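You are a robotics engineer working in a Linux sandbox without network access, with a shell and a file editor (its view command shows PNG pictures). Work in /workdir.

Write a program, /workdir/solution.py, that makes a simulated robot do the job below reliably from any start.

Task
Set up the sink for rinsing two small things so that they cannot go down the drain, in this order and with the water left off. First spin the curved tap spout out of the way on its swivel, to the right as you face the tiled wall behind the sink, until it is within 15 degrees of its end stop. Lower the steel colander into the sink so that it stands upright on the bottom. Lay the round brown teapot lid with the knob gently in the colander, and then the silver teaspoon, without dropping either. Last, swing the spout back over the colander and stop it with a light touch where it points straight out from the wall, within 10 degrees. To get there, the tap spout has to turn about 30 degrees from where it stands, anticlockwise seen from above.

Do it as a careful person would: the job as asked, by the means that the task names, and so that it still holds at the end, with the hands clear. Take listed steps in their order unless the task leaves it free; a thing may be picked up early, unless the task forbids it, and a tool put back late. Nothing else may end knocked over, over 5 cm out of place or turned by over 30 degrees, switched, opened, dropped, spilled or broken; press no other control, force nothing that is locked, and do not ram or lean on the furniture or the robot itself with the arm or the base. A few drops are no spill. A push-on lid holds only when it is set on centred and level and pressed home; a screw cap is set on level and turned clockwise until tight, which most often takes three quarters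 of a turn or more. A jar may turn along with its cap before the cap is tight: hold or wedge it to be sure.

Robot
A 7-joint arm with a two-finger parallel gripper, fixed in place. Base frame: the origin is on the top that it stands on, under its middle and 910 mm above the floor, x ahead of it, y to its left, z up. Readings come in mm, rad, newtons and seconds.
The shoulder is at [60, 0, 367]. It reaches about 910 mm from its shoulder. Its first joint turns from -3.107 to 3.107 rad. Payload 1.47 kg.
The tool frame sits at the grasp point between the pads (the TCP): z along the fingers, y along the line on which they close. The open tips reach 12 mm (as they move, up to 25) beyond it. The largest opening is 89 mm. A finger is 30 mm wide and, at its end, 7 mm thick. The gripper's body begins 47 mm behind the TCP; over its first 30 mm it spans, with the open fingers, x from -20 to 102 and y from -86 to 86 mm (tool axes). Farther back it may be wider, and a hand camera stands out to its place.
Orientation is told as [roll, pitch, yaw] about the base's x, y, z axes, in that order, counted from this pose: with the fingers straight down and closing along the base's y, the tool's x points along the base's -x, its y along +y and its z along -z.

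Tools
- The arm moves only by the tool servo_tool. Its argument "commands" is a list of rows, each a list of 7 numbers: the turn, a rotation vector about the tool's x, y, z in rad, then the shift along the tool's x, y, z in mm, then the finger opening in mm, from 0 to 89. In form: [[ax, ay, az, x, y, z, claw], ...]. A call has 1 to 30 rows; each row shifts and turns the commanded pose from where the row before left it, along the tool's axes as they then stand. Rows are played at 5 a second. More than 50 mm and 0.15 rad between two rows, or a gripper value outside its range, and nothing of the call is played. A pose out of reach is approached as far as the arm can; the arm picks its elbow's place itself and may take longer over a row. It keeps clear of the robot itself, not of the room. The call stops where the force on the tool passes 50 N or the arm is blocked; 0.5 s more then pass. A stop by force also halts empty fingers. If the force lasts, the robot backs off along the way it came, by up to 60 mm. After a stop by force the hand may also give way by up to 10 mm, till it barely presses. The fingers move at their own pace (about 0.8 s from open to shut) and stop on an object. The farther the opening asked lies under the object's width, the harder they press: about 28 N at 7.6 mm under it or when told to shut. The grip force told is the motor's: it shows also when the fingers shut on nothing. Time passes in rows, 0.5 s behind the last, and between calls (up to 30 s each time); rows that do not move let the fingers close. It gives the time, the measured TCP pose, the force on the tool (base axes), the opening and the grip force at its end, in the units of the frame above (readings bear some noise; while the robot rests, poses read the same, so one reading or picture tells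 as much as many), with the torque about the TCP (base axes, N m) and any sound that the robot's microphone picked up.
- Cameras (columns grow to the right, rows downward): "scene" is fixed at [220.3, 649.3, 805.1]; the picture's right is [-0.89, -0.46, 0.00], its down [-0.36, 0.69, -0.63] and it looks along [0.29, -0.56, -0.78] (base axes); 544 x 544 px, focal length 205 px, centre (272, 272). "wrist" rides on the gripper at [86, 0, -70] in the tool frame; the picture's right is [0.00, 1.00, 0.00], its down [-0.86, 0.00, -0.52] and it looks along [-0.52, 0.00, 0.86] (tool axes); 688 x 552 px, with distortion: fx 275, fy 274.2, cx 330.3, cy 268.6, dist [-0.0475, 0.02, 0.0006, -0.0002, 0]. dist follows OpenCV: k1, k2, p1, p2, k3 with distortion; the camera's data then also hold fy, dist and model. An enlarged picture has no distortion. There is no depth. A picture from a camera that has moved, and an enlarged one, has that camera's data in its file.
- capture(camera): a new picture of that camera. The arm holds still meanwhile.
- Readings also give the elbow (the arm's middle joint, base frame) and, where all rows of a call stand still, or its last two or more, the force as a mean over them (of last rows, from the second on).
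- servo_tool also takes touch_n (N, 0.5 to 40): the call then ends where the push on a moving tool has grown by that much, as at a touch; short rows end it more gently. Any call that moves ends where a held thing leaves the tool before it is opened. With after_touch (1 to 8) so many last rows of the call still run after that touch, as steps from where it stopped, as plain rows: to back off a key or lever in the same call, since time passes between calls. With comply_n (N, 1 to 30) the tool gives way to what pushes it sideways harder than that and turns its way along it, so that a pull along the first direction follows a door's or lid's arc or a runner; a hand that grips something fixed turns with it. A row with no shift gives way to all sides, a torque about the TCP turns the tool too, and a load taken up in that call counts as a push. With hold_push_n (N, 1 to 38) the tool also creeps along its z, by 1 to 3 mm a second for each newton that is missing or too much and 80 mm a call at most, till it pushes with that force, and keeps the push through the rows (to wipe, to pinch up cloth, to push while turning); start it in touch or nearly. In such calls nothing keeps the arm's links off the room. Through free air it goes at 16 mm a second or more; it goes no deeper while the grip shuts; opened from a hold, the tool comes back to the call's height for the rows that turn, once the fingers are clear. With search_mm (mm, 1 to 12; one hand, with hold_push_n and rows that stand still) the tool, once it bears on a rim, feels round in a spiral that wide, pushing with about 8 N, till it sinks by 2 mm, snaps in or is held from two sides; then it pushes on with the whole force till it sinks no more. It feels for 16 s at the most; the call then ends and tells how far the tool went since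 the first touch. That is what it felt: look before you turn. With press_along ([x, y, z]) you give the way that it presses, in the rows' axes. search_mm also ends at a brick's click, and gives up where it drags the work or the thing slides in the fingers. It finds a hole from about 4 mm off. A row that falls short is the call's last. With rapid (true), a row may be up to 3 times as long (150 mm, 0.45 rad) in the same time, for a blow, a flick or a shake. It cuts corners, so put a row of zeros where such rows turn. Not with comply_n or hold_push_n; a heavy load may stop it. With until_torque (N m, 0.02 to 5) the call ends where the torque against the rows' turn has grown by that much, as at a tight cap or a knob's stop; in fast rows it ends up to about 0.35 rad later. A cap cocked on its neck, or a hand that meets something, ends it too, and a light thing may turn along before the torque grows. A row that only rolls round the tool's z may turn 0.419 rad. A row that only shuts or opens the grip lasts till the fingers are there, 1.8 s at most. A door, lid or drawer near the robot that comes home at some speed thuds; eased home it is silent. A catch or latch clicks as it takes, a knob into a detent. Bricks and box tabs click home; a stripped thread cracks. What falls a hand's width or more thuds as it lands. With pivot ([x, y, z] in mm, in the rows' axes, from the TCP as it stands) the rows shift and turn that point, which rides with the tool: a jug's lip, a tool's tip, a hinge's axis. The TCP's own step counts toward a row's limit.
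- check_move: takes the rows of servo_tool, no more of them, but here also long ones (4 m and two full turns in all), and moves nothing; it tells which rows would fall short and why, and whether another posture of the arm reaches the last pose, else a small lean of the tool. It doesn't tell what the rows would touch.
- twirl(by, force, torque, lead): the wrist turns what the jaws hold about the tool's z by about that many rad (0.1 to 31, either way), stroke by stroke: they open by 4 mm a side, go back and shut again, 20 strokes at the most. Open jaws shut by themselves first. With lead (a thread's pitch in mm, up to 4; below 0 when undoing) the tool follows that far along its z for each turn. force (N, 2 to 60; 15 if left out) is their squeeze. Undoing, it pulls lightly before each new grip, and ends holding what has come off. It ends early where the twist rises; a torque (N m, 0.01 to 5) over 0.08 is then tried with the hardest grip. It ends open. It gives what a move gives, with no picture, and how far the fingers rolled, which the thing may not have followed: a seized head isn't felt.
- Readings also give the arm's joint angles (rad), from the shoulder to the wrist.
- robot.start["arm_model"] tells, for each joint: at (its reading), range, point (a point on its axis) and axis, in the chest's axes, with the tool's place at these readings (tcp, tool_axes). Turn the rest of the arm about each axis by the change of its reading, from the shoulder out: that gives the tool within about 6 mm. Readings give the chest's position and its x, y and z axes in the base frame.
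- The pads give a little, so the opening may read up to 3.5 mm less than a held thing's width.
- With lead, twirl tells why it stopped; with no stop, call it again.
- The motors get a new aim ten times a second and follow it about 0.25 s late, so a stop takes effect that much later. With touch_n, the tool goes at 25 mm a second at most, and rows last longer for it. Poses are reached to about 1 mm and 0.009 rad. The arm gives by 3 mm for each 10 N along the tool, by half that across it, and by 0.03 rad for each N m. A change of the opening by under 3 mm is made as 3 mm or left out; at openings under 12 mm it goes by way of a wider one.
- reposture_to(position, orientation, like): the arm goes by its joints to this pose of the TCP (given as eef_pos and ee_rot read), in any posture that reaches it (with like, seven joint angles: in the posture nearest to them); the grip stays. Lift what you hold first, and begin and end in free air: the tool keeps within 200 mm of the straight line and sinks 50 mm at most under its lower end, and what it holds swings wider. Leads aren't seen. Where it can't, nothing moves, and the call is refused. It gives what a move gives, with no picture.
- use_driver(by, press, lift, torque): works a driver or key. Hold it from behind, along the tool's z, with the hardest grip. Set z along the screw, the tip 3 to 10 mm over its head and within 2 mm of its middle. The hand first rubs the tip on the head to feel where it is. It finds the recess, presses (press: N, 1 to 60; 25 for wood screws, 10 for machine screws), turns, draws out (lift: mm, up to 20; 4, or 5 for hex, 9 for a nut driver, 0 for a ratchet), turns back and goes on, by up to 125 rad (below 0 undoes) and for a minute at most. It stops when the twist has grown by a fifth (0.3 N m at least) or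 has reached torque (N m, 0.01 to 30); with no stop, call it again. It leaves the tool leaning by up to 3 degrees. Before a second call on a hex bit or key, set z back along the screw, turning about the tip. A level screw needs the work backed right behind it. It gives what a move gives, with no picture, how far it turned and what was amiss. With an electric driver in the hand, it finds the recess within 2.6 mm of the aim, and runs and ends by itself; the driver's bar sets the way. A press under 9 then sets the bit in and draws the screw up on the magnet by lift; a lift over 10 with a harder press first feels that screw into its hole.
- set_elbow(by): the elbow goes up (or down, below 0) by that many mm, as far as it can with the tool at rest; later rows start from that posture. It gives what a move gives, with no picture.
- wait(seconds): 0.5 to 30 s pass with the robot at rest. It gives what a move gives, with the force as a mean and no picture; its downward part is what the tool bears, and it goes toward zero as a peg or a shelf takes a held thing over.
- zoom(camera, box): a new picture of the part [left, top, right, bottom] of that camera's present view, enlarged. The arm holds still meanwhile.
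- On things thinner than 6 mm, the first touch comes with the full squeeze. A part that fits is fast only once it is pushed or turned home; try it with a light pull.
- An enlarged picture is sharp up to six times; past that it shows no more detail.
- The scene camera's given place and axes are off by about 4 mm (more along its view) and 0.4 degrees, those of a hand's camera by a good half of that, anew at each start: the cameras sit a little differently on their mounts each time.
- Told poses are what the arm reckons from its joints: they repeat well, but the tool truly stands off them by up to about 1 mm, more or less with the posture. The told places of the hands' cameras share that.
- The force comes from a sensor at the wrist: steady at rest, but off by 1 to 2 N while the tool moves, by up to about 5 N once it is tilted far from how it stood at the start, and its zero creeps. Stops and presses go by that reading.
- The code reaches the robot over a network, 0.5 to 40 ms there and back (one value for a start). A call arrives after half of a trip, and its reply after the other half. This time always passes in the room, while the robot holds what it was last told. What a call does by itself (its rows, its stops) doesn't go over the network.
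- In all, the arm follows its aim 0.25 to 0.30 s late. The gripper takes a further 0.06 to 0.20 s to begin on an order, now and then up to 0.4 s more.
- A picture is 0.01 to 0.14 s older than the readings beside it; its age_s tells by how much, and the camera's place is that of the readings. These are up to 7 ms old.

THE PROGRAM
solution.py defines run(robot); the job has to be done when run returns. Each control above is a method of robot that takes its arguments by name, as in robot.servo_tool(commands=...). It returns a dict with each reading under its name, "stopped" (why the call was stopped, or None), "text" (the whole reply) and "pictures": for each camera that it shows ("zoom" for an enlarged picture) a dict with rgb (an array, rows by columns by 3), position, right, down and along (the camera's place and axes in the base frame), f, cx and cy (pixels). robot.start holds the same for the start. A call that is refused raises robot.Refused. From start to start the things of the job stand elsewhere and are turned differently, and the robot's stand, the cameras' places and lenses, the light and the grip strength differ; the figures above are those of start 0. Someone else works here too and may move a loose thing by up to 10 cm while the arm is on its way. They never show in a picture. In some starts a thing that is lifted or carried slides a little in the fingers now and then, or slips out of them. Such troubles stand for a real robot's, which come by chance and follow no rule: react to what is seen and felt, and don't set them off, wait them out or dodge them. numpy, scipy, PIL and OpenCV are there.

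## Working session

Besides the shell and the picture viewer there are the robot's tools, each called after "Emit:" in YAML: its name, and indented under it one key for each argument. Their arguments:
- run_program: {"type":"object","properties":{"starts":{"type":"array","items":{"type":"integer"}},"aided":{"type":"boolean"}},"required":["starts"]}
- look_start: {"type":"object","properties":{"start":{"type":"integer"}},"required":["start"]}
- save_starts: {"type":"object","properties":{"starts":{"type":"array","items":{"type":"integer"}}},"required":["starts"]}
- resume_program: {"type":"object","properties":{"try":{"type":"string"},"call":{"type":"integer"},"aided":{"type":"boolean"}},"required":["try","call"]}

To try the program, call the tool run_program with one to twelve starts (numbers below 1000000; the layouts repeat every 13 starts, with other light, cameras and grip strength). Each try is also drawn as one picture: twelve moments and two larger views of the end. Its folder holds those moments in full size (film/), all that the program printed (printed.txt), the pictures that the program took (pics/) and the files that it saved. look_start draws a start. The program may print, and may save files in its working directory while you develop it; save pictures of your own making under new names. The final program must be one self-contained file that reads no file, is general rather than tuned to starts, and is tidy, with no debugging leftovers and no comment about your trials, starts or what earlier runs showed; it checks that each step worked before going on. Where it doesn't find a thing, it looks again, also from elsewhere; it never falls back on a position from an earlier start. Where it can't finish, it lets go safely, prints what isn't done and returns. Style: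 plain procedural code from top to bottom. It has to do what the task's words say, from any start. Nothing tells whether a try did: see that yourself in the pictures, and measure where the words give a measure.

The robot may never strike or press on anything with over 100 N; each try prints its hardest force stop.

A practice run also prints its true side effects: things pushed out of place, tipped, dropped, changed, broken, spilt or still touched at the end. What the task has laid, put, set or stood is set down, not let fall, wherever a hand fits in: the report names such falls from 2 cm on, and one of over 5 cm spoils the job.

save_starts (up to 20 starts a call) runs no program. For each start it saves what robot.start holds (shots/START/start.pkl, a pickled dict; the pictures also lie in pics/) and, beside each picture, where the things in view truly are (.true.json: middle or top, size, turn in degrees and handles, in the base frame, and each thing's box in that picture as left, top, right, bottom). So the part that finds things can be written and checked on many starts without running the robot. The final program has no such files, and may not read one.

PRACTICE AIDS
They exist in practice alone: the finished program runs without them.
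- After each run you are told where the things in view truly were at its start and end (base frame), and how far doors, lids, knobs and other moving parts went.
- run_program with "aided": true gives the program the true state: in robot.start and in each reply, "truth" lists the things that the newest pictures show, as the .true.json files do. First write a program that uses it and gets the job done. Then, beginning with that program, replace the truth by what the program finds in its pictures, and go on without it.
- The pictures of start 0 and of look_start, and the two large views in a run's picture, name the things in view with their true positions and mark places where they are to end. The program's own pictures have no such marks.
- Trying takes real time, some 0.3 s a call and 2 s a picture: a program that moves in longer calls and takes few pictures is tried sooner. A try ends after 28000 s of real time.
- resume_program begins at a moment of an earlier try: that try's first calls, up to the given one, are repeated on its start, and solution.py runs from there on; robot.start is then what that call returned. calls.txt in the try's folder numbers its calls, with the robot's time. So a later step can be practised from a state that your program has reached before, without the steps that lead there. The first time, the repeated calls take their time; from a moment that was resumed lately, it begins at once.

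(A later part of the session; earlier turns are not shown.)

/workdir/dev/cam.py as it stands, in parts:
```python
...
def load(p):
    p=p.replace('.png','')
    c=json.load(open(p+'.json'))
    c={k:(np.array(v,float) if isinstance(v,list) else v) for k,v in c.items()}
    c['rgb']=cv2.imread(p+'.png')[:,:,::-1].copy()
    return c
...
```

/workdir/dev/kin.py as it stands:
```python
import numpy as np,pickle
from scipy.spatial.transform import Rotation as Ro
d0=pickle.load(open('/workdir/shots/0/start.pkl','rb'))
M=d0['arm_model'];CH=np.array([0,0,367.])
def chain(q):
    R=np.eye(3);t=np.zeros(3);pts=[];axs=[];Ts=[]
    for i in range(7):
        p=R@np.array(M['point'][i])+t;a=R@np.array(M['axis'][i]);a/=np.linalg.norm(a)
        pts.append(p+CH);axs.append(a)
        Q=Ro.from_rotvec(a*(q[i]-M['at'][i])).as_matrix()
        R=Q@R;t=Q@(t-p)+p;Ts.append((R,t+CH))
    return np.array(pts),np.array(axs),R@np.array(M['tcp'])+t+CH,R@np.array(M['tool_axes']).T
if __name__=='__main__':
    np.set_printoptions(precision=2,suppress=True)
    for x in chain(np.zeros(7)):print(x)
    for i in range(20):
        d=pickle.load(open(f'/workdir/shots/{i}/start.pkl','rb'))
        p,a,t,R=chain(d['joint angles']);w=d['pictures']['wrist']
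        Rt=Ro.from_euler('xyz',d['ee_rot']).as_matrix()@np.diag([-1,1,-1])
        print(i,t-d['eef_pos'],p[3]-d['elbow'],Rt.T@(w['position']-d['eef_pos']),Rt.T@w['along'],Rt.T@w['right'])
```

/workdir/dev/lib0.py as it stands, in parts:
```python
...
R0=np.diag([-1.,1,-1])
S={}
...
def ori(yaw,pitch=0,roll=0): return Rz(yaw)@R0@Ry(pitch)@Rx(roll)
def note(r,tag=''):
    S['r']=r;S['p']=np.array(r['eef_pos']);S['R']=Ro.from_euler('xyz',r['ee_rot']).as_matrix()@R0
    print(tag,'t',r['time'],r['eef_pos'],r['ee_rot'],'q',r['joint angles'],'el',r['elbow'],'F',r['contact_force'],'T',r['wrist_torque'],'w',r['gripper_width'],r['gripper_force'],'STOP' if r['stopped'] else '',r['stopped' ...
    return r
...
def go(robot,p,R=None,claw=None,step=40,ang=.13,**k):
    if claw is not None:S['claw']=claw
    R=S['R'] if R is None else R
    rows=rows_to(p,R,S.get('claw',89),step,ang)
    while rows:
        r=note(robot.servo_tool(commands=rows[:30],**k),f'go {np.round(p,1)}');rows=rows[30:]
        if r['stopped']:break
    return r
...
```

View /workdir/m.png

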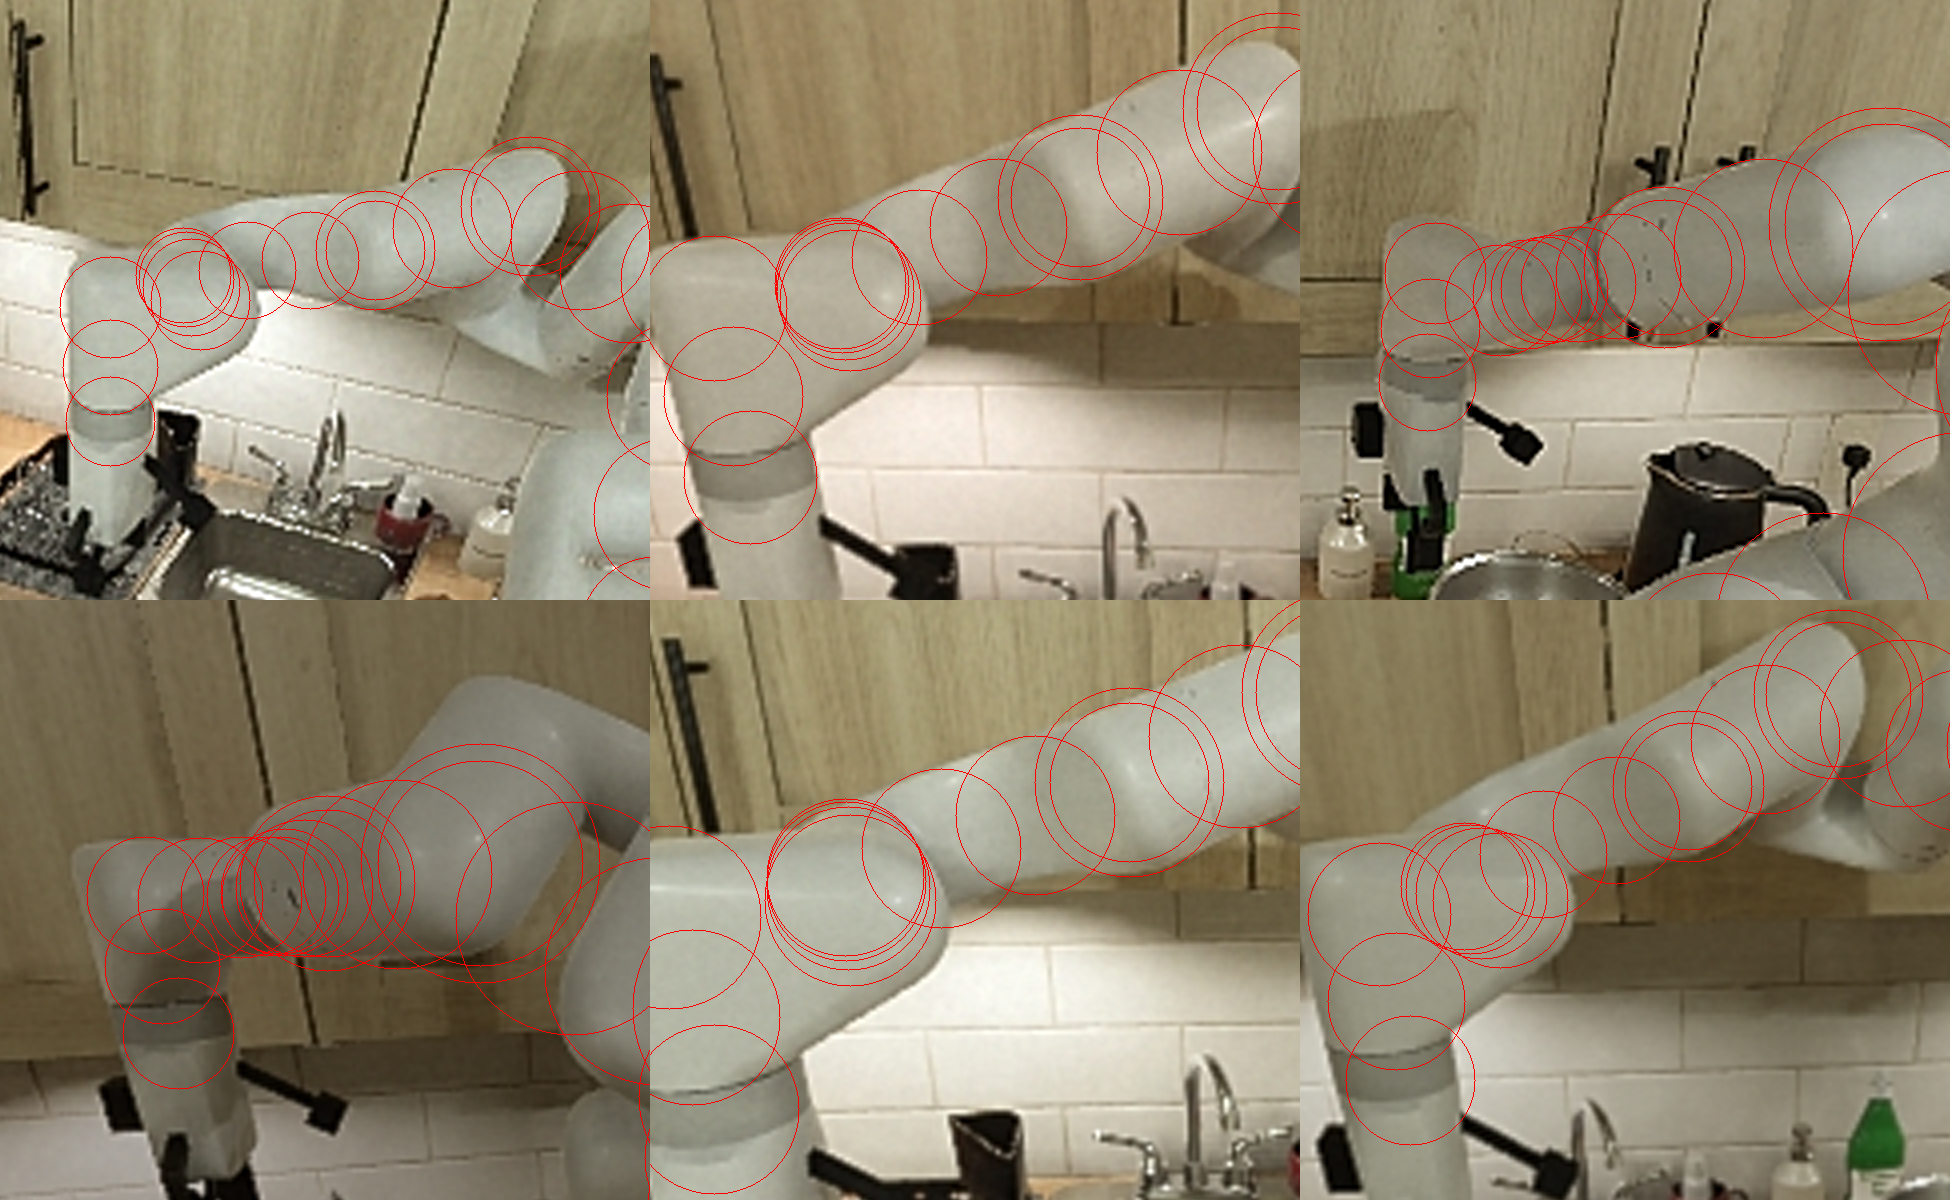

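```bash
cd /workdir/dev; cat > plan.py <<'E'
from kin import *
from lib0 import ori,Rz,Rx,Ry,R0
np.set_printoptions(precision=2,suppress=True,linewidth=160)
LIM=np.array(M['range'])
def balls(q):
    p,a,t,R=chain(q);o=[]
    def seg(A,B,r,n=4): o.extend([(*(A+(B-A)*s),r) for s in np.linspace(0,1,n)])
    w=p[4];k=w-a[4]*342.5
    seg(p[1],p[3],75)
    seg(p[3],k+a[4]*60,62,3);seg(k+a[4]*60,w-a[4]*150,52,5)
    seg(w-a[4]*150,w-a[5]*60,46,6)
    seg(w-a[5]*60,w+a[5]*40,48,4)
    top=p[6]-a[6]*97
    seg(w+a[5]*30,top,52,3);seg(top,p[6]+a[6]*70,44,5)
    o.append((*(t+R@[86,0,-70]),25))
    return np.array(o)
def clear(q,dx=0):
    b=balls(q)
    cup=np.hypot(np.maximum(b[:,1]+328,0),np.maximum(450-b[:,2],0))-b[:,3]
    h=[np.sqrt((b[:,0]-x-dx)**2+np.maximum(b[:,1]+284,0)**2+np.maximum(470-b[:,2],0)**2)-b[:,3]-6 for x in (2,-75,807,885)]
    pole=np.hypot(b[:,0]+190,b[:,1]-76)-b[:,3]-35
    return round(cup.min()),round(np.min(h)),round(pole.min())
def ik(p,R,q0,j3=0.,n=200):
    q=np.array(q0,float)
    for i in range(n):
        P,A,t,Rt=chain(q)
        J=np.vstack([np.cross(A,t-P).T/300,A.T])
        e=np.r_[(p-t)/300,Ro.from_matrix(R@Rt.T).as_rotvec()]
        if j3 is not None: J=np.vstack([J,[0,0,1,0,0,0,0]]);e=np.r_[e,j3-q[2]]
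        if np.abs(e).max()<1e-4:return q
        d=J.T@np.linalg.solve(J@J.T+1e-4*np.eye(len(e)),e);q+=d*min(1,.2/np.abs(d).max())
    return None
def show(tag,p,R,q0,j3=0.):
    q=ik(np.array(p,float),R,q0,j3)
    if q is None:print(tag,'none');return
    print(tag,q,'el',chain(q)[0][3].round(),'w',chain(q)[0][4].round(),clear(q),'LIM' if ((q<LIM[:,0])|(q>LIM[:,1])).any() else '');return q
if __name__=='__main__':
    print(clear([-0.764, 0.541, 0.12, 1.943, -1.796, 0.831, 2.363]))
    for i in range(20):print(clear(pickle.load(open(f'/workdir/shots/{i}/start.pkl','rb'))['joint angles']),end='')
    print()
    q0=[-.9,.3,0,2,0,.8,.5]
    for lid in [(241,-480),(225,-430),(230,-380),(220,-520)]:
        for t in (0,10,20,30):
            show(f'lid{lid} {t}',[*lid,73],ori(105,t),q0)
        for j3 in (-.4,-.8,-1.2,.4,.8,1.2):show(f'lid{lid} j3={j3}',[*lid,73],ori(105,0),q0,j3)
    for a in (0,25,58):
        for yaw in (90,110,125):
          for t in (45,60,75):
            show(f'tap {a} yaw{yaw} t{t}',[482-105*np.sin(a/57.3),-596+105*np.cos(a/57.3),168],ori(yaw,t),[-.9,.3,0,2,0,-.5,0])
E
python3 plan.py
```

```text
(0, 170, 151)
(46, 114, 151)(165, 204, 151)(45, 204, 151)(24, 78, 99)(29, 84, 95)(23, 144, 98)(48, 159, 82)(177, 227, 151)(159, 202, 151)(166, 205, 151)(35, 92, 91)(158, 202, 151)(17, 71, 106)(135, 227, 151)(80, 178, 83)(53, 181, 90)(55, 112, 78)(102, 128, 151)(90, 123, 151)(176, 227, 151)
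lid(241, -480) 0 [-1.21  0.58  0.    2.06  0.    0.5   0.1 ] el [ 132. -191.  583.] w [ 214. -409.  320.] (-52, 79, 151) 
lid(241, -480) 10 [-1.21  0.54 -0.    2.22 -0.08  0.21  0.17] el [ 128. -183.  592.] w [ 198. -371.  303.] (-39, 81, 151) 
lid(241, -480) 20 [-1.34  0.56  0.    2.24 -1.03 -0.01  1.  ] el [ 105. -195.  588.] w [ 147. -378.  291.] (-42, 54, 151) 
lid(241, -480) 30 [-1.29  0.6  -0.    2.04 -2.55  0.02  2.57] el [ 118. -200.  580.] w [ 183. -425.  319.] (-52, 62, 151) 
lid(241, -480) j3=-0.4 [-0.8   0.63 -0.4   2.04  0.45  0.55 -0.22] el [ 193. -167.  575.] w [ 238. -404.  320.] (-48, 143, 151) 
lid(241, -480) j3=-0.8 [-0.44  0.81 -0.8   2.    0.89  0.73 -0.49] el [ 259. -134.  542.] w [ 258. -406.  320.] (-25, 192, 151) 
lid(241, -480) j3=-1.2 [-0.16  1.19 -1.2   1.95  1.33  1.1  -0.67] el [328. -92. 457.] w [ 271. -410.  320.] (23, 208, 151) 
lid(241, -480) j3=0.4 [-1.62  0.63  0.4   2.04 -0.45  0.55  0.41] el [  70. -213.  575.] w [ 193. -421.  320.] (-52, 18, 151) 
lid(241, -480) j3=0.8 [-1.98  0.81  0.8   2.   -0.89  0.73  0.69] el [  -1. -233.  543.] w [ 179. -436.  320.] (-60, -57, 151) 
lid(241, -480) j3=1.2 [-2.26  1.19  1.2   1.95 -1.33  1.1   0.87] el [ -81. -246.  457.] w [ 172. -448.  320.] (-59, -49, 147) 
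lid(225, -430) 0 [-1.2   0.47 -0.    2.27  0.    0.4   0.1 ] el [ 124. -167.  605.] w [ 198. -359.  320.] (-28, 88, 151) 
lid(225, -430) 10 [-1.22  0.44 -0.    2.41 -0.14  0.11  0.23] el [ 119. -162.  610.] w [ 179. -322.  303.] (-7, 85, 151) 
lid(225, -430) 20 [-1.38  0.49  0.    2.3  -1.65 -0.03  1.58] el [  94. -182.  600.] w [ 130. -369.  305.] (-41, 42, 151) 
lid(225, -430) 30 [-1.24  0.49  0.    2.22 -2.79  0.09  2.85] el [ 119. -174.  601.] w [ 188. -377.  323.] (-42, 79, 151) 
lid(225, -430) j3=-0.4 [-0.76  0.52 -0.4   2.25  0.46  0.45 -0.23] el [ 180. -144.  598.] w [ 222. -354.  320.] (-13, 146, 151) 
lid(225, -430) j3=-0.8 [-0.36  0.69 -0.8   2.21  0.9   0.62 -0.52] el [ 247. -111.  571.] w [ 244. -356.  320.] (4, 184, 151) 
lid(225, -430) j3=-1.2 [-0.04  1.1  -1.2   2.16  1.34  1.02 -0.73] el [328. -58. 482.] w [ 259. -362.  320.] (44, 199, 151) 
lid(225, -430) j3=0.4 [-1.64  0.52  0.4   2.25 -0.46  0.45  0.44] el [  67. -187.  598.] w [ 176. -372.  320.] (-46, 27, 151) 
lid(225, -430) j3=0.8 [-2.05  0.69  0.8   2.21 -0.9   0.62  0.73] el [  -5. -207.  571.] w [ 161. -388.  320.] (-52, -46, 151) 
lid(225, -430) j3=1.2 [-2.37  1.1   1.2   2.16 -1.34  1.02  0.94] el [-100. -223.  482.] w [ 154. -402.  320.] (-49, -63, 137) 
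lid(230, -380) 0 [-1.15  0.38 -0.    2.44 -0.    0.32  0.16] el [ 124. -144.  620.] w [ 199. -311.  320.] (4, 102, 151) 
lid(230, -380) 10 [-1.21  0.36  0.    2.56 -0.38  0.05  0.48] el [ 115. -143.  622.] w [ 168. -283.  304.] (21, 87, 151) 
lid(230, -380) 20 [-1.31  0.43 -0.    2.36 -2.05 -0.    2.05] el [ 103. -163.  612.] w [ 151. -348.  317.] (-25, 60, 151) 
lid(230, -380) 30 [-1.18  0.4   0.    2.39 -2.76  0.17  2.88] el [ 122. -149.  617.] w [ 195. -327.  323.] (-4, 95, 151) 
lid(230, -380) j3=-0.4 [-0.69  0.42 -0.4   2.42  0.46  0.37 -0.18] el [ 174. -120.  615.] w [ 224. -304.  320.] (22, 154, 151) 
lid(230, -380) j3=-0.8 [-0.25  0.58 -0.8   2.37  0.9   0.52 -0.49] el [235. -84. 592.] w [ 247. -306.  320.] (41, 185, 151) 
lid(230, -380) j3=-1.2 [ 0.11  1.01 -1.2   2.32  1.35  0.94 -0.72] el [322. -20. 506.] w [ 263. -312.  320.] (75, 202, 151) 
lid(230, -380) j3=0.4 [-1.61  0.42  0.4   2.42 -0.46  0.37  0.5 ] el [  73. -165.  615.] w [ 178. -325.  320.] (-14, 43, 151) 
lid(230, -380) j3=0.8 [-2.05  0.58  0.8   2.37 -0.9   0.52  0.8 ] el [   6. -187.  592.] w [ 163. -343.  320.] (-31, -29, 151) 
lid(230, -380) j3=1.2 [-2.41  1.01  1.2   2.32 -1.35  0.94  1.04] el [-100. -209.  507.] w [ 157. -359.  320.] (-36, -57, 135) 
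lid(220, -520) 0 [-1.27  0.65 -0.    1.93  0.    0.56  0.04] el [ 125. -210.  568.] w [ 198. -447.  320.] (-52, 62, 151) 
lid(220, -520) 10 [-1.27  0.6  -0.    2.1  -0.02  0.27  0.06] el [ 121. -200.  579.] w [ 185. -408.  303.] (-52, 65, 151) 
lid(220, -520) 20 [-1.33  0.6  -0.    2.21 -0.41 -0.02  0.39] el [ 109. -202.  579.] w [ 153. -382.  281.] (-48, 54, 151) 
lid(220, -520) 30 [-1.37  0.67  0.    1.91 -2.5  -0.05  2.45] el [ 105. -219.  564.] w [ 154. -462.  316.] (-52, 41, 151) 
lid(220, -520) j3=-0.4 [-0.89  0.71 -0.4   1.91  0.45  0.62 -0.27] el [ 187. -189.  559.] w [ 220. -444.  320.] (-52, 128, 151) 
lid(220, -520) j3=-0.8 [-0.54  0.88 -0.8   1.87  0.89  0.8  -0.52] el [ 254. -161.  524.] w [ 240. -447.  320.] (-44, 176, 151) 
lid(220, -520) j3=-1.2 [-0.29  1.24 -1.2   1.83  1.32  1.14 -0.69] el [ 317. -129.  444.] w [ 252. -451.  320.] (10, 192, 151) 
lid(220, -520) j3=0.4 [-1.66  0.71  0.4   1.91 -0.45  0.62  0.34] el [  61. -228.  559.] w [ 177. -457.  320.] (-56, 0, 151) 
lid(220, -520) j3=0.8 [-2.    0.88  0.8   1.87 -0.89  0.8   0.6 ] el [ -10. -243.  525.] w [ 162. -470.  320.] (-62, -66, 151) 
lid(220, -520) j3=1.2 [-2.25  1.24  1.2   1.83 -1.32  1.14  0.77] el [ -80. -251.  444.] w [ 155. -481.  320.] (-49, -39, 148) 
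tap 0 yaw90 t45 [-0.55  0.96  0.    1.32  2.03 -0.74 -1.3 ] el [ 290. -140.  493.] w [ 555. -302.  328.] (37, 199, 151) 
tap 0 yaw90 t60 [-0.48  1.   -0.    1.54  1.51 -0.88 -0.71] el [ 304. -128.  480.] w [ 531. -248.  241.] (88, 205, 151) 
tap 0 yaw90 t75 [-0.48  1.16  0.    1.52  1.26 -1.13 -0.46] el [ 317. -133.  437.] w [ 516. -235.  166.] (93, 210, 151) 
tap 0 yaw110 t45 [-0.6   0.73 -0.    1.82  1.37 -0.44 -0.88] el [ 255. -132.  550.] w [ 466. -275.  308.] (49, 191, 151) 
tap 0 yaw110 t60 [-0.61  0.82 -0.    1.99  0.77 -0.79 -0.26] el [ 265. -144.  528.] w [ 415. -249.  228.] (68, 190, 151) 
tap 0 yaw110 t75 [-0.62  1.01 -0.    1.93  0.64 -1.14 -0.13] el [ 284. -161.  479.] w [ 403. -245.  159.] (55, 193, 151) 
tap 0 yaw125 t45 [-0.77  0.63 -0.    2.09  0.36 -0.38 -0.2 ] el [ 215. -150.  572.] w [ 364. -296.  290.] (25, 163, 151) 
tap 0 yaw125 t60 [-0.79  0.77 -0.    2.13  0.21 -0.81 -0.06] el [ 231. -172.  540.] w [ 341. -282.  226.] (31, 160, 151) 
tap 0 yaw125 t75 [-0.79  0.97 -0.    2.04  0.18 -1.18 -0.02] el [ 251. -193.  488.] w [ 335. -279.  158.] (14, 162, 151) 
tap 25 yaw90 t45 [-0.6   0.84 -0.    1.57  1.86 -0.66 -1.13] el [ 270. -142.  523.] w [ 506. -303.  319.] (31, 193, 151) 
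tap 25 yaw90 t60 [-0.55  0.91 -0.    1.76  1.34 -0.86 -0.53] el [ 285. -137.  505.] w [ 476. -254.  235.] (75, 198, 151) 
tap 25 yaw90 t75 [-0.55  1.08 -0.    1.73  1.13 -1.15 -0.32] el [ 302. -147.  460.] w [ 461. -244.  162.] (73, 201, 151) 
tap 25 yaw110 t45 [-0.69  0.65 -0.    2.03  1.   -0.44 -0.56] el [ 229. -139.  569.] w [ 400. -280.  297.] (40, 175, 151) 
tap 25 yaw110 t60 [-0.71  0.77 -0.    2.13  0.6  -0.84 -0.16] el [ 244. -158.  540.] w [ 363. -261.  226.] (50, 173, 151) 
tap 25 yaw110 t75 [-0.72  0.97  0.    2.05  0.52 -1.2  -0.06] el [ 264. -179.  489.] w [ 354. -257.  159.] (33, 175, 151) 
tap 25 yaw125 t45 [-0.89  0.59 -0.    2.19  0.11 -0.43 -0.06] el [ 189. -161.  582.] w [ 310. -311.  289.] (10, 143, 151) 
tap 25 yaw125 t60 [-0.9   0.74 -0.    2.22  0.07 -0.86 -0.01] el [ 207. -185.  548.] w [ 294. -294.  225.] (13, 143, 151) 
tap 25 yaw125 t75 [-0.9   0.95  0.    2.12  0.06 -1.24 -0.  ] el [ 227. -210.  495.] w [ 290. -289.  158.] (-7, 142, 151) 
tap 58 yaw90 t45 [-0.71  0.81 -0.    1.64  1.75 -0.58 -1.09] el [ 249. -161.  532.] w [ 460. -341.  318.] (0, 174, 151) 
tap 58 yaw90 t60 [-0.67  0.88 -0.    1.85  1.16 -0.83 -0.44] el [ 262. -162.  514.] w [ 425. -292.  232.] (40, 180, 151) 
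tap 58 yaw90 t75 [-0.68  1.05 -0.    1.81  0.98 -1.14 -0.24] el [ 278. -176.  467.] w [ 411. -283.  161.] (35, 185, 151) 
tap 58 yaw110 t45 [-0.85  0.63 -0.    2.09  0.7  -0.41 -0.39] el [ 203. -161.  573.] w [ 343. -320.  293.] (6, 153, 151) 
tap 58 yaw110 t60 [-0.87  0.77 -0.    2.15  0.42 -0.83 -0.11] el [ 215. -184.  542.] w [ 314. -301.  226.] (14, 147, 151) 
tap 58 yaw110 t75 [-0.88  0.97 -0.    2.06  0.36 -1.2  -0.04] el [ 234. -208.  490.] w [ 308. -297.  158.] (-5, 146, 151) 
tap 58 yaw125 t45 [-1.07  0.6  -0.    2.16 -0.2  -0.41  0.1 ] el [ 160. -184.  579.] w [ 256. -358.  289.] (-23, 107, 151) 
tap 58 yaw125 t60 [-1.06  0.75 -0.    2.19 -0.12 -0.84  0.03] el [ 176. -208.  545.] w [ 247. -335.  225.] (-19, 109, 151) 
tap 58 yaw125 t75 [-1.06  0.96  0.    2.09 -0.1  -1.22  0.01] el [ 192. -235.  493.] w [ 244. -329.  158.] (-39, 113, 151) 
```

```bash
cd /workdir/dev; python3 -c "
from plan import *
for j3 in (-1.2,-1.4,-1.6,-1.8):
  show('a',[380,-230,230],ori(110,15),[0,1,-1.2,2,1.3,1,-.7],j3)
  show('lid',[241,-480,73],ori(110,0),[0,1,-1.2,2,1.3,1,-.7],j3)
  show('tap',[393,-540,168],ori(110,60),[0,1,-1.2,2,1.3,1,-.7],j3)
  show('tap',[482,-490,168],ori(110,60),[0,1,-1.2,2,1.3,1,-.7],j3)
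"; cd ..; cat dev/lib0.py > solution.py; cat >> solution.py <<'E'
def euler(R): return [float(v) for v in Ro.from_matrix(R@R0).as_euler('xyz')]
def run(robot):
    note(robot.start)
    go(robot,[380,-120,300],ori(0))
    note(robot.reposture_to(position=[380,-230,230],orientation=euler(ori(110,15)),like=[0.5,1.1,-1.4,2.3,1.3,1,-.7]),'rep')
    print(S['r']['text'])
    for k in range(2):
        go(robot,[480,-230,230]);go(robot,[280,-230,230])
    note(robot.wait(seconds=5),'wait')
    note(robot.servo_tool(commands=[[0,0,0,0,0,0,89]]*25),'still')
    go(robot,[380,-230,230],step=4)
    note(robot.set_elbow(by=-100),'elbow')
    print(S['r']['text'])
    for k in range(2):
        go(robot,[480,-230,230]);go(robot,[280,-230,230])
    go(robot,[380,-230,230],step=4)
    note(robot.set_elbow(by=-200),'elbow')
    go(robot,[380,-230,130],step=4)
    print(robot.check_move(commands=[[0,0,0,0,0,900,89]]))
E
```

```text
a [ 0.65 -0.58 -1.2   2.57 -1.01  0.85  1.4 ] el [ -25. -126.  623.] w [ 283. -184.  465.] (39, 52, 141) 
lid [-0.16  1.19 -1.2   1.95  1.33  1.1  -0.76] el [328. -92. 457.] w [ 271. -410.  320.] (23, 208, 151) 
tap [ 0.21  1.32 -1.2   1.97  2.72  0.43 -1.48] el [352.  11. 422.] w [ 390. -310.  285.] (82, 227, 151) 
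tap [ 0.36  1.44 -1.2   1.85  2.5   0.25 -1.06] el [351.  57. 388.] w [ 465. -249.  259.] (111, 227, 151) 
a none
lid [-0.08  1.49 -1.4   1.95  1.55  1.38 -0.79] el [348. -74. 383.] w [ 274. -411.  320.] (61, 210, 151) 
tap [ 0.37  1.85 -1.4   2.05  2.59  0.69 -0.83] el [339.  53. 277.] w [ 364. -296.  247.] (107, 227, 151) 
tap [ 0.5   1.86 -1.4   1.95  2.35  0.53 -0.52] el [329.  88. 276.] w [ 433. -245.  234.] (111, 227, 151) 
a none
lid [-0.05  1.82 -1.6   1.95  1.79  1.69 -0.77] el [341. -67. 296.] w [ 272. -410.  320.] (78, 208, 151) 
tap [ 0.45  2.55 -1.6   2.13  2.69  1.02 -0.22] el [230.  24. 124.] w [ 323. -299.  227.] (107, 227, 151) LIM
tap [ 0.55  2.34 -1.6   2.02  2.41  0.86 -0.14] el [268.  67. 165.] w [ 406. -250.  226.] (111, 227, 151) LIM
a [ 1.26  0.87 -1.8   2.58  1.    0.84 -0.05] el [175. 190. 565.] w [ 336. -100.  449.] (106, 227, 151) 
lid [-0.09  2.14 -1.8   1.97  2.04  1.97 -0.68] el [308. -74. 219.] w [ 266. -408.  320.] (78, 202, 151) LIM
tap [ 0.35  2.91 -1.8   2.16  2.79  1.15  0.06] el [152. -21.  85.] w [ 303. -305.  226.] (107, 227, 151) LIM
tap [ 0.49  2.69 -1.8   2.06  2.51  1.06  0.11] el [207.  21. 109.] w [ 388. -257.  226.] (111, 227, 151) LIM
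```

Emit:
run_program:
  starts: [3]

```text
start 3: the program ran to its end; ended at 30 s after 18 calls; force stops 0; side effects: none; picture: runs/005_start3/film.png
truly, at the start (base frame, mm): tap spout middle [464.0, -558.0, 161.0], turned to 25.0 degrees (shut 8.0, open 60.0); colander middle [20.0, -360.0, 63.0], turned -180.0 degrees; sink top [473.0, -405.0, -138.0], turned -180.0 degrees; teapot lid middle [228.0, -378.0, 20.0], turned -1.0 degrees; teaspoon middle [249.0, -231.0, 7.0], turned -109.0 degrees; soap pump middle [192.0, -571.0, 146.0], slid to -0.0 (shut 0.0, open 14.0); dish brush middle [-10.0, -185.0, 20.0], turned -174.0 degrees; dish soap middle [95.0, -575.0, 113.0], turned -172.0 degrees; spray cap middle [331.0, -594.0, 100.0], turned 180.0 degrees; soap dispenser middle [192.0, -588.0, 62.0], turned -180.0 degrees
truly, at the end (base frame, mm): tap spout middle [464.0, -558.0, 161.0], turned to 25.0 degrees (shut 8.0, open 60.0); colander middle [20.0, -360.0, 63.0], turned -180.0 degrees; sink top [473.0, -405.0, -138.0], turned -180.0 degrees; teapot lid middle [228.0, -378.0, 20.0], turned -1.0 degrees; teaspoon middle [249.0, -231.0, 7.0], turned -109.0 degrees
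truly, parts that move: tap spout turns from 8 (shut) to 60 (open) degrees: 25 at the start, 25 to 25 on the way, 25 at the end; soap pump slides from 0 (shut) to 14 (open) mm: -0 at the start, -0 to -0 on the way, -0 at the end
 -1.229, 2.505, 0.23, 1.293, 2.208] el [-83.9, -127.8, 594.1] F [0.6, -0.5, -0.2] T [0.06, 0.03, 0.09] w 88.7 0.0 STOP stopped in row 2: the arm was blocked (forearm on something outside); the commanded pose is now the measured one []
go [ 280 -230  230] t 22.4 [336.6, -86.6, 321.5] [0.89, -0.447, 0.11] q [0.468, -0.744, -1.232, 2.505, 0.222, 1.3, 2.194] el [-83.1, -127.9, 594.0] F [0.6, -0.4, 0.0] T [0.03, 0.04, 0.09] w 88.7 0.1 STOP stopped in row 2: the arm was blocked (forearm on something outside); the commanded pose is now the measured one []
go [ 480 -230  230] t 23.2 [336.6, -86.5, 321.5] [0.89, -0.447, 0.11] q [0.468, -0.744, -1.232, 2.505, 0.223, 1.3, 2.194] el [-83.1, -127.9, 594.0] F [0.3, -0.3, -0.2] T [0.04, 0.0, 0.05] w 88.7 0.2 STOP stopped in row 2: the arm was blocked (forearm on something outside); the commanded pose is now the measured one []
go [ 280 -230  230] t 24.8 [327.5, -76.9, 318.3] [0.888, -0.445, 0.12] q [0.422, -0.757, -1.197, 2.546, 0.218, 1.299, 2.192] el [-90.9, -121.1, 593.0] F [0.5, -0.8, -0.4] T [0.11, 0.01, 0.08] w 88.7 0.1 STOP stopped in row 2: the arm was blocked (forearm on something outside); the commanded pose is now the measured one []
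go [ 380 -230  230] t 26.4 [330.2, -87.8, 309.9] [0.888, -0.445, 0.126] q [0.469, -0.724, -1.26, 2.513, 0.215, 1.302, 2.154] el [-80.0, -126.8, 596.9] F [0.2, -0.3, -0.2] T [0.04, -0.01, 0.03] w 88.7 0.2 STOP stopped in row 6: the arm was blocked (forearm on something outside); the commanded pose is now the measured one []
elbow t 28.0 [322.9, -79.0, 309.5] [0.883, -0.443, 0.129] q [0.422, -0.754, -1.22, 2.555, 0.199, 1.293, 2.173] el [-91.1, -121.9, 593.3] F [0.4, -0.5, -0.1] T [0.04, 0.01, 0.06] w 88.7 0.1 STOP the arm was blocked (forearm on something outside); the commanded pose is now the measured one []
go [ 380 -230  130] t 30.5 [319.0, -80.7, 294.4] [0.883, -0.442, 0.126] q [0.424, -0.733, -1.255, 2.574, 0.194, 1.271, 2.135] el [-87.1, -120.9, 595.9] F [0.4, -0.7, -0.3] T [0.09, 0.0, 0.06] w 88.7 0.0 STOP stopped in row 7: the arm was blocked (forearm on something outside); the commanded pose is now the measured one []
{'stopped': None, 'text': 'would fall short: row 1 (row 1: joint 2 at its end (1 is at the shoulder); short by 60.0 mm and 0.0 rad; no clear posture reaches the last pose from here)', 'would fall short': 'row 1 (row 1: joint 2 at its end (1 is at the shoulder); short by 60.0 mm and 0.0 rad; no clear posture reaches the last pose from here)', 'pictures': {}}
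```

```bash
cd /workdir; cat $(ls -d runs/* | tail -1)/printed.txt | sed 's/ F \[.*//' | grep -v -e chest -e gripper_ -e torque -e contact
```

```text
 t 0.0 [198.0, -252.0, 312.6] [0.0, 0.0, 0.0] q [-1.176, -0.639, 0.094, 2.642, 0.061, 1.138, 2.016] el [12.9, 123.9, 633.0]
go [ 380 -120  300] t 1.8 [380.2, -119.4, 300.2] [-0.002, 0.004, 0.0] q [-0.955, -0.476, 0.55, 2.508, 0.274, 1.066, 2.552] el [28.0, 93.0, 648.2]
rep t 3.8 [341.3, -86.8, 329.0] [0.902, -0.438, 0.063] q [-0.658, -0.225, -0.229, 2.452, 0.7, 1.585, 1.754] el [41.1, -0.0, 664.0]
time: 3.8
eef_pos: [341.3, -86.8, 329.0]
ee_rot: [0.902, -0.438, 0.063]
joint angles: [-0.658, -0.225, -0.229, 2.452, 0.7, 1.585, 1.754]
elbow: [41.1, -0.0, 664.0]
the wrist leant on something, up to 43 N
hardest press of base, trunk or arm so far: 42 N
stops so far: 1
stopped: the arm was blocked (hand on something outside); the commanded pose is now the measured one
go [ 480 -230  230] t 4.6 [341.7, -86.8, 328.5] [0.902, -0.437, 0.061] q [-0.658, -0.223, -0.227, 2.452, 0.7, 1.583, 1.756] el [41.1, -0.0, 664.0]
go [ 280 -230  230] t 5.4 [340.5, -86.9, 327.3] [0.897, -0.44, 0.073] q [-0.658, -0.222, -0.229, 2.452, 0.695, 1.583, 1.745] el [41.1, -0.9, 663.9]
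go [ 480 -230  230] t 6.1 [342.2, -87.0, 326.4] [0.897, -0.44, 0.072] q [-0.656, -0.216, -0.227, 2.45, 0.698, 1.58, 1.744] el [42.0, -0.8, 664.0]
go [ 280 -230  230] t 7.0 [339.4, -86.8, 325.6] [0.892, -0.443, 0.089] q [-0.654, -0.216, -0.229, 2.45, 0.688, 1.583, 1.73] el [42.0, -0.8, 664.0]
wait t 12.5 [339.5, -86.9, 325.6] [0.892, -0.445, 0.089] q [-0.654, -0.216, -0.229, 2.45, 0.689, 1.583, 1.73] el [42.0, -0.8, 664.0]
still t 18.0 [339.5, -86.9, 325.6] [0.892, -0.445, 0.089] q [-0.654, -0.216, -0.229, 2.45, 0.689, 1.583, 1.73] el [42.0, -0.8, 664.0]
go [ 380 -230  230] t 18.9 [339.5, -86.7, 324.6] [0.89, -0.447, 0.096] q [-0.654, -0.215, -0.229, 2.449, 0.688, 1.583, 1.724] el [43.0, -2.1, 664.1]
elbow t 20.9 [338.9, -86.2, 324.0] [0.895, -0.447, 0.094] q [0.468, -0.75, -1.229, 2.505, 0.229, 1.293, 2.21] el [-85.1, -128.1, 593.1]
time: 20.9
eef_pos: [338.9, -86.2, 324.0]
ee_rot: [0.895, -0.447, 0.094]
joint angles: [0.468, -0.75, -1.229, 2.505, 0.229, 1.293, 2.21]
elbow: [-85.1, -128.1, 593.1]
out of reach, approached as far as the arm can: row 1
the forearm leant on something, up to 38 N
hardest press of base, trunk or arm so far: 48 N
stops so far: 7
stopped: the arm was blocked (forearm on something outside); the commanded pose is now the measured one
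go [ 480 -230  230] t 21.6 [339.2, -86.3, 324.0] [0.895, -0.447, 0.094] q [0.468, -0.749, -1.229, 2.505, 0.23, 1.293, 2.208] el [-83.9, -127.8, 594.1]
go [ 280 -230  230] t 22.4 [336.6, -86.6, 321.5] [0.89, -0.447, 0.11] q [0.468, -0.744, -1.232, 2.505, 0.222, 1.3, 2.194] el [-83.1, -127.9, 594.0]
go [ 480 -230  230] t 23.2 [336.6, -86.5, 321.5] [0.89, -0.447, 0.11] q [0.468, -0.744, -1.232, 2.505, 0.223, 1.3, 2.194] el [-83.1, -127.9, 594.0]
go [ 280 -230  230] t 24.8 [327.5, -76.9, 318.3] [0.888, -0.445, 0.12] q [0.422, -0.757, -1.197, 2.546, 0.218, 1.299, 2.192] el [-90.9, -121.1, 593.0]
go [ 380 -230  230] t 26.4 [330.2, -87.8, 309.9] [0.888, -0.445, 0.126] q [0.469, -0.724, -1.26, 2.513, 0.215, 1.302, 2.154] el [-80.0, -126.8, 596.9]
elbow t 28.0 [322.9, -79.0, 309.5] [0.883, -0.443, 0.129] q [0.422, -0.754, -1.22, 2.555, 0.199, 1.293, 2.173] el [-91.1, -121.9, 593.3]
go [ 380 -230  130] t 30.5 [319.0, -80.7, 294.4] [0.883, -0.442, 0.126] q [0.424, -0.733, -1.255, 2.574, 0.194, 1.271, 2.135] el [-87.1, -120.9, 595.9]
{'stopped': None, 'text': 'would fall short: row 1 (row 1: joint 2 at its end (1 is at the shoulder); short by 60.0 mm and 0.0 rad; no clear posture reaches the last pose from here)', 'would fall short': 'row 1 (row 1: joint 2 at its end (1 is at the shoulder); short by 60.0 mm and 0.0 rad; no clear posture reaches the last pose from here)', 'pictures': {}}
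```

```bash
cd /workdir/dev; cat >> plan.py <<'E'
def swivel(P):
    s,e,w=P[1],P[3],P[4];u=(w-s)/np.linalg.norm(w-s)
    left=np.cross([0,0,1],u);left/=np.linalg.norm(left);up=np.cross(u,left)
    return np.arctan2((e-s)@left,(e-s)@up)
def iks(p,R,q0,sw,n=200):
    q=np.array(q0,float);sw=np.radians(sw)
    for i in range(n):
        P,A,t,Rt=chain(q);s0=swivel(P)
        g=[(swivel(chain(q+1e-4*np.eye(7)[k])[0])-s0)/1e-4 if k<4 else 0 for k in range(7)]
        J=np.vstack([np.cross(A,t-P).T/300,A.T,g])
        e=np.r_[(p-t)/300,Ro.from_matrix(R@Rt.T).as_rotvec(),sw-s0]
        if np.abs(e).max()<1e-4:return q
        d=J.T@np.linalg.solve(J@J.T+1e-4*np.eye(len(e)),e);q+=d*min(1,.2/np.abs(d).max())
def sh(tag,p,R,sw,q0=(.3,1.2,-1.4,2.2,1.3,1,-.7)):
    q=iks(np.array(p,float),R,q0,sw)
    if q is None:print(tag,'none');return
    print(tag,sw,q,'el',chain(q)[0][3].round(),'w',chain(q)[0][4].round(),clear(q),'LIM' if ((q<LIM[:,0])|(q>LIM[:,1])).any() else '');return q
def jpath(a,b):
    a=np.array(a);b=np.array(b);Q=[a+(b-a)*s for s in np.linspace(0,1,25)]
    T=np.array([chain(q)[2] for q in Q])
    return np.min([clear(q) for q in Q],0),T.min(0).round(),T.max(0).round()
E
python3 -c "
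from plan import *
for sw in (60,80,100):
  q=sh('a',[480,-130,200],ori(110,0),sw)
  print(jpath([-0.955, -0.476, 0.55, 2.508, 0.274, 1.066, 2.552],q))
  sh('a',[380,-230,230],ori(110,15),sw)
  sh('lid',[241,-480,73],ori(110,0),sw)
  sh('spoon',[220,-210,25],ori(90,0),sw)
  sh('tap',[393,-540,168],ori(110,60),sw)
  sh('tap',[482,-490,168],ori(110,60),sw)
  sh('col',[108,-291,140],ori(128,0,-20),sw)
  sh('colsink',[561,-336,-20],ori(128,0,-20),sw)
  sh('insink',[473,-405,-60],ori(110,0),sw)
print(ori(128,0,-20))
" | tail -34
```

```text
a 60 [ 1.1   1.01 -1.58  2.24  1.11  1.25  0.16] el [220. 197. 523.] w [443. -63. 447.] (146, 227, 151) 
(array([ 95, 202, 108]), array([ 380., -135.,  104.]), array([480., -42., 300.]))
a 60 [ 1.21  1.03 -1.79  2.56  1.12  0.97 -0.12] el [195. 211. 528.] w [342. -98. 449.] (106, 227, 151) 
lid 60 [-0.16  1.19 -1.19  1.96  1.32  1.1  -0.76] el [327. -93. 459.] w [ 271. -410.  320.] (22, 208, 151) 
spoon 60 [ 0.7   1.1  -1.13  2.74  1.79  0.97 -0.43] el [298. 138. 480.] w [ 252. -141.  272.] (162, 227, 151) 
tap 60 [ 0.16  1.22 -1.15  1.96  2.78  0.39 -1.64] el [346.  -3. 449.] w [ 392. -316.  296.] (72, 227, 151) 
tap 60 [ 0.27  1.27 -1.11  1.79  2.72  0.15 -1.46] el [349.  31. 433.] w [ 478. -259.  284.] (93, 227, 151) 
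col 60 [ 0.72  1.04 -1.51  2.86  1.27  0.73 -1.07] el [287. 128. 512.] w [ 201. -172.  349.] (66, 145, 151) 
colsink 60 [ 0.15  1.48 -1.    1.3   0.89  1.04  0.07] el [358.   1. 366.] w [ 577. -227.  214.] (177, 227, 151) 
insink 60 [-0.02  1.47 -0.97  1.51  1.41  0.98 -0.23] el [354. -49. 368.] w [ 464. -329.  187.] (165, 227, 151) 
a 80 [ 1.07  1.34 -1.7   2.21  1.31  1.53  0.07] el [242. 223. 441.] w [449. -60. 447.] (146, 227, 151) 
(array([ 89, 200, 108]), array([ 342., -149.,   79.]), array([480., -31., 300.]))
a 80 [ 1.12  1.36 -1.8   2.54  1.32  1.27 -0.22] el [230. 233. 441.] w [349. -97. 449.] (106, 227, 151) 
lid 80 [-0.08  1.47 -1.39  1.95  1.55  1.37 -0.79] el [348. -74. 386.] w [ 274. -411.  320.] (60, 210, 151) 
spoon 80 [ 0.85  1.41 -1.17  2.76  1.89  1.28 -0.36] el [289. 188. 393.] w [ 246. -139.  272.] (162, 227, 151) 
tap 80 [ 0.29  1.53 -1.29  2.01  2.64  0.53 -1.18] el [356.  35. 364.] w [ 381. -302.  266.] (104, 227, 151) 
tap 80 [ 0.41  1.56 -1.27  1.88  2.41  0.33 -0.86] el [348.  72. 353.] w [ 454. -246.  248.] (111, 227, 151) 
col 80 [ 0.73  1.39 -1.5   2.84  1.44  1.06 -1.14] el [310. 155. 415.] w [ 206. -174.  348.] (66, 145, 151) 
colsink 80 [ 0.24  1.68 -1.27  1.27  1.22  1.22 -0.02] el [353.  20. 320.] w [ 582. -223.  211.] (182, 227, 151) 
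insink 80 [ 0.09  1.69 -1.21  1.51  1.67  1.21 -0.24] el [352. -22. 315.] w [ 464. -329.  187.] (199, 227, 151) 
a 100 [ 1.01  1.65 -1.82  2.2   1.49  1.82  0.02] el [260. 220. 356.] w [452. -59. 447.] (146, 227, 151) 
(array([ 78, 197, 108]), array([ 307., -171.,   66.]), array([480., -25., 300.]))
a 100 [ 1.03  1.69 -1.86  2.52  1.47  1.58 -0.27] el [254. 225. 347.] w [353. -97. 449.] (106, 227, 151) 
lid 100 [-0.05  1.77 -1.57  1.95  1.76  1.65 -0.77] el [344. -67. 308.] w [ 272. -411.  320.] (78, 209, 151) 
spoon 100 [ 0.99  1.73 -1.16  2.79  2.01  1.58 -0.25] el [257. 213. 300.] w [ 239. -136.  272.] (162, 227, 151) 
tap 100 [ 0.37  1.85 -1.4   2.05  2.59  0.69 -0.84] el [339.  53. 278.] w [ 364. -296.  247.] (107, 227, 151) 
tap 100 [ 0.5   1.86 -1.4   1.95  2.35  0.54 -0.52] el [329.  88. 274.] w [ 433. -245.  234.] (111, 227, 151) 
col 100 [ 0.76  1.74 -1.48  2.84  1.57  1.38 -1.16] el [304. 161. 313.] w [ 207. -175.  348.] (66, 145, 151) 
colsink 100 [ 0.27  1.89 -1.54  1.26  1.52  1.42 -0.06] el [342.  25. 274.] w [ 584. -222.  210.] (183, 227, 151) 
insink 100 [ 0.16  1.93 -1.44  1.52  1.92  1.44 -0.19] el [337.  -9. 259.] w [ 461. -330.  187.] (211, 227, 151) 
[[ 0.62 -0.74 -0.27]
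 [-0.79 -0.58 -0.21]
 [ 0.    0.34 -0.94]]
```

```bash
cd /workdir/dev; cat >> lib0.py <<'E'
def euler(R): return [float(v) for v in Ro.from_matrix(R@R0).as_euler('xyz')]
def chain(q):
    M=S['M'];CH=np.array([0,0,367.])
    R=np.eye(3);t=np.zeros(3);pts=[];axs=[]
    for i in range(7):
        p=R@np.array(M['point'][i])+t;a=R@np.array(M['axis'][i]);a/=np.linalg.norm(a)
        pts.append(p+CH);axs.append(a)
        Q=Ro.from_rotvec(a*(q[i]-M['at'][i])).as_matrix()
        R=Q@R;t=Q@(t-p)+p
    return np.array(pts),np.array(axs),R@np.array(M['tcp'])+t+CH,R@np.array(M['tool_axes']).T
def swivel(P):
    s,e,w=P[1],P[3],P[4];u=(w-s)/np.linalg.norm(w-s)
    left=np.cross([0,0,1],u);left/=np.linalg.norm(left);up=np.cross(u,left)
    return np.arctan2((e-s)@left,(e-s)@up)
def iks(p,R,q0,sw,n=200):
    q=np.array(q0,float);sw=np.radians(sw)
    for i in range(n):
        P,A,t,Rt=chain(q);s0=swivel(P)
        g=[(swivel(chain(q+1e-4*np.eye(7)[k])[0])-s0)/1e-4 if k<4 else 0 for k in range(7)]
        J=np.vstack([np.cross(A,t-P).T/300,A.T,g])
        e=np.r_[(p-t)/300,Ro.from_matrix(R@Rt.T).as_rotvec(),sw-s0]
        if np.abs(e).max()<1e-4:return q
        d=J.T@np.linalg.solve(J@J.T+1e-4*np.eye(len(e)),e);q+=d*min(1,.2/np.abs(d).max())
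def rep(robot,p,R,sw):
    q=iks(np.array(p,float),R,(.6,1.3,-1.5,2.2,1.3,1.3,-.2),sw)
    return note(robot.reposture_to(position=list(p),orientation=euler(R),like=[float(v) for v in q]),'rep')
def note(r,tag=''):
    if 'arm_model' in r and 'M' not in S:S['M']=r['arm_model']
    S['r']=r;S['p']=np.array(r['eef_pos']);S['R']=Ro.from_euler('xyz',r['ee_rot']).as_matrix()@R0
    sw=np.degrees(swivel(chain(r['joint angles'])[0])) if 'M' in S else 0
    print(tag,'t',r['time'],r['eef_pos'],r['ee_rot'],'sw %.0f'%sw,'q',np.round(r['joint angles'],2),'F',r['contact_force'],'T',r['wrist_torque'],'w',r['gripper_width'],r['gripper_force'],'STOP' if r['stopped'] else '',r['stopped'] or '')
    return r
E
cd ..; cat dev/lib0.py > solution.py; cat >> solution.py <<'E'
def run(robot):
    note(robot.start)
    go(robot,[480,-60,330],ori(0))
    rep(robot,[480,-60,330],ori(110),80)
    go(robot,[480,-100,200])
    for k in range(2):
        go(robot,[580,-100,200]);go(robot,[380,-100,200])
    note(robot.wait(seconds=5),'wait')
    note(robot.servo_tool(commands=[[0,0,0,0,0,0,89]]*25),'still')
    go(robot,[480,-100,200],step=4)
    note(robot.set_elbow(by=-100),'elbow')
    for k in range(2):
        go(robot,[580,-100,200]);go(robot,[380,-100,200])
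    go(robot,[480,-100,200],step=4)
    rep(robot,[480,-100,200],ori(110),80)
    go(robot,[480,-100,100],touch_n=5)
    go(robot,[480,-100,200],ori(150))
    go(robot,[480,-100,200],ori(110,40))
E
```

```text
(no output)
```

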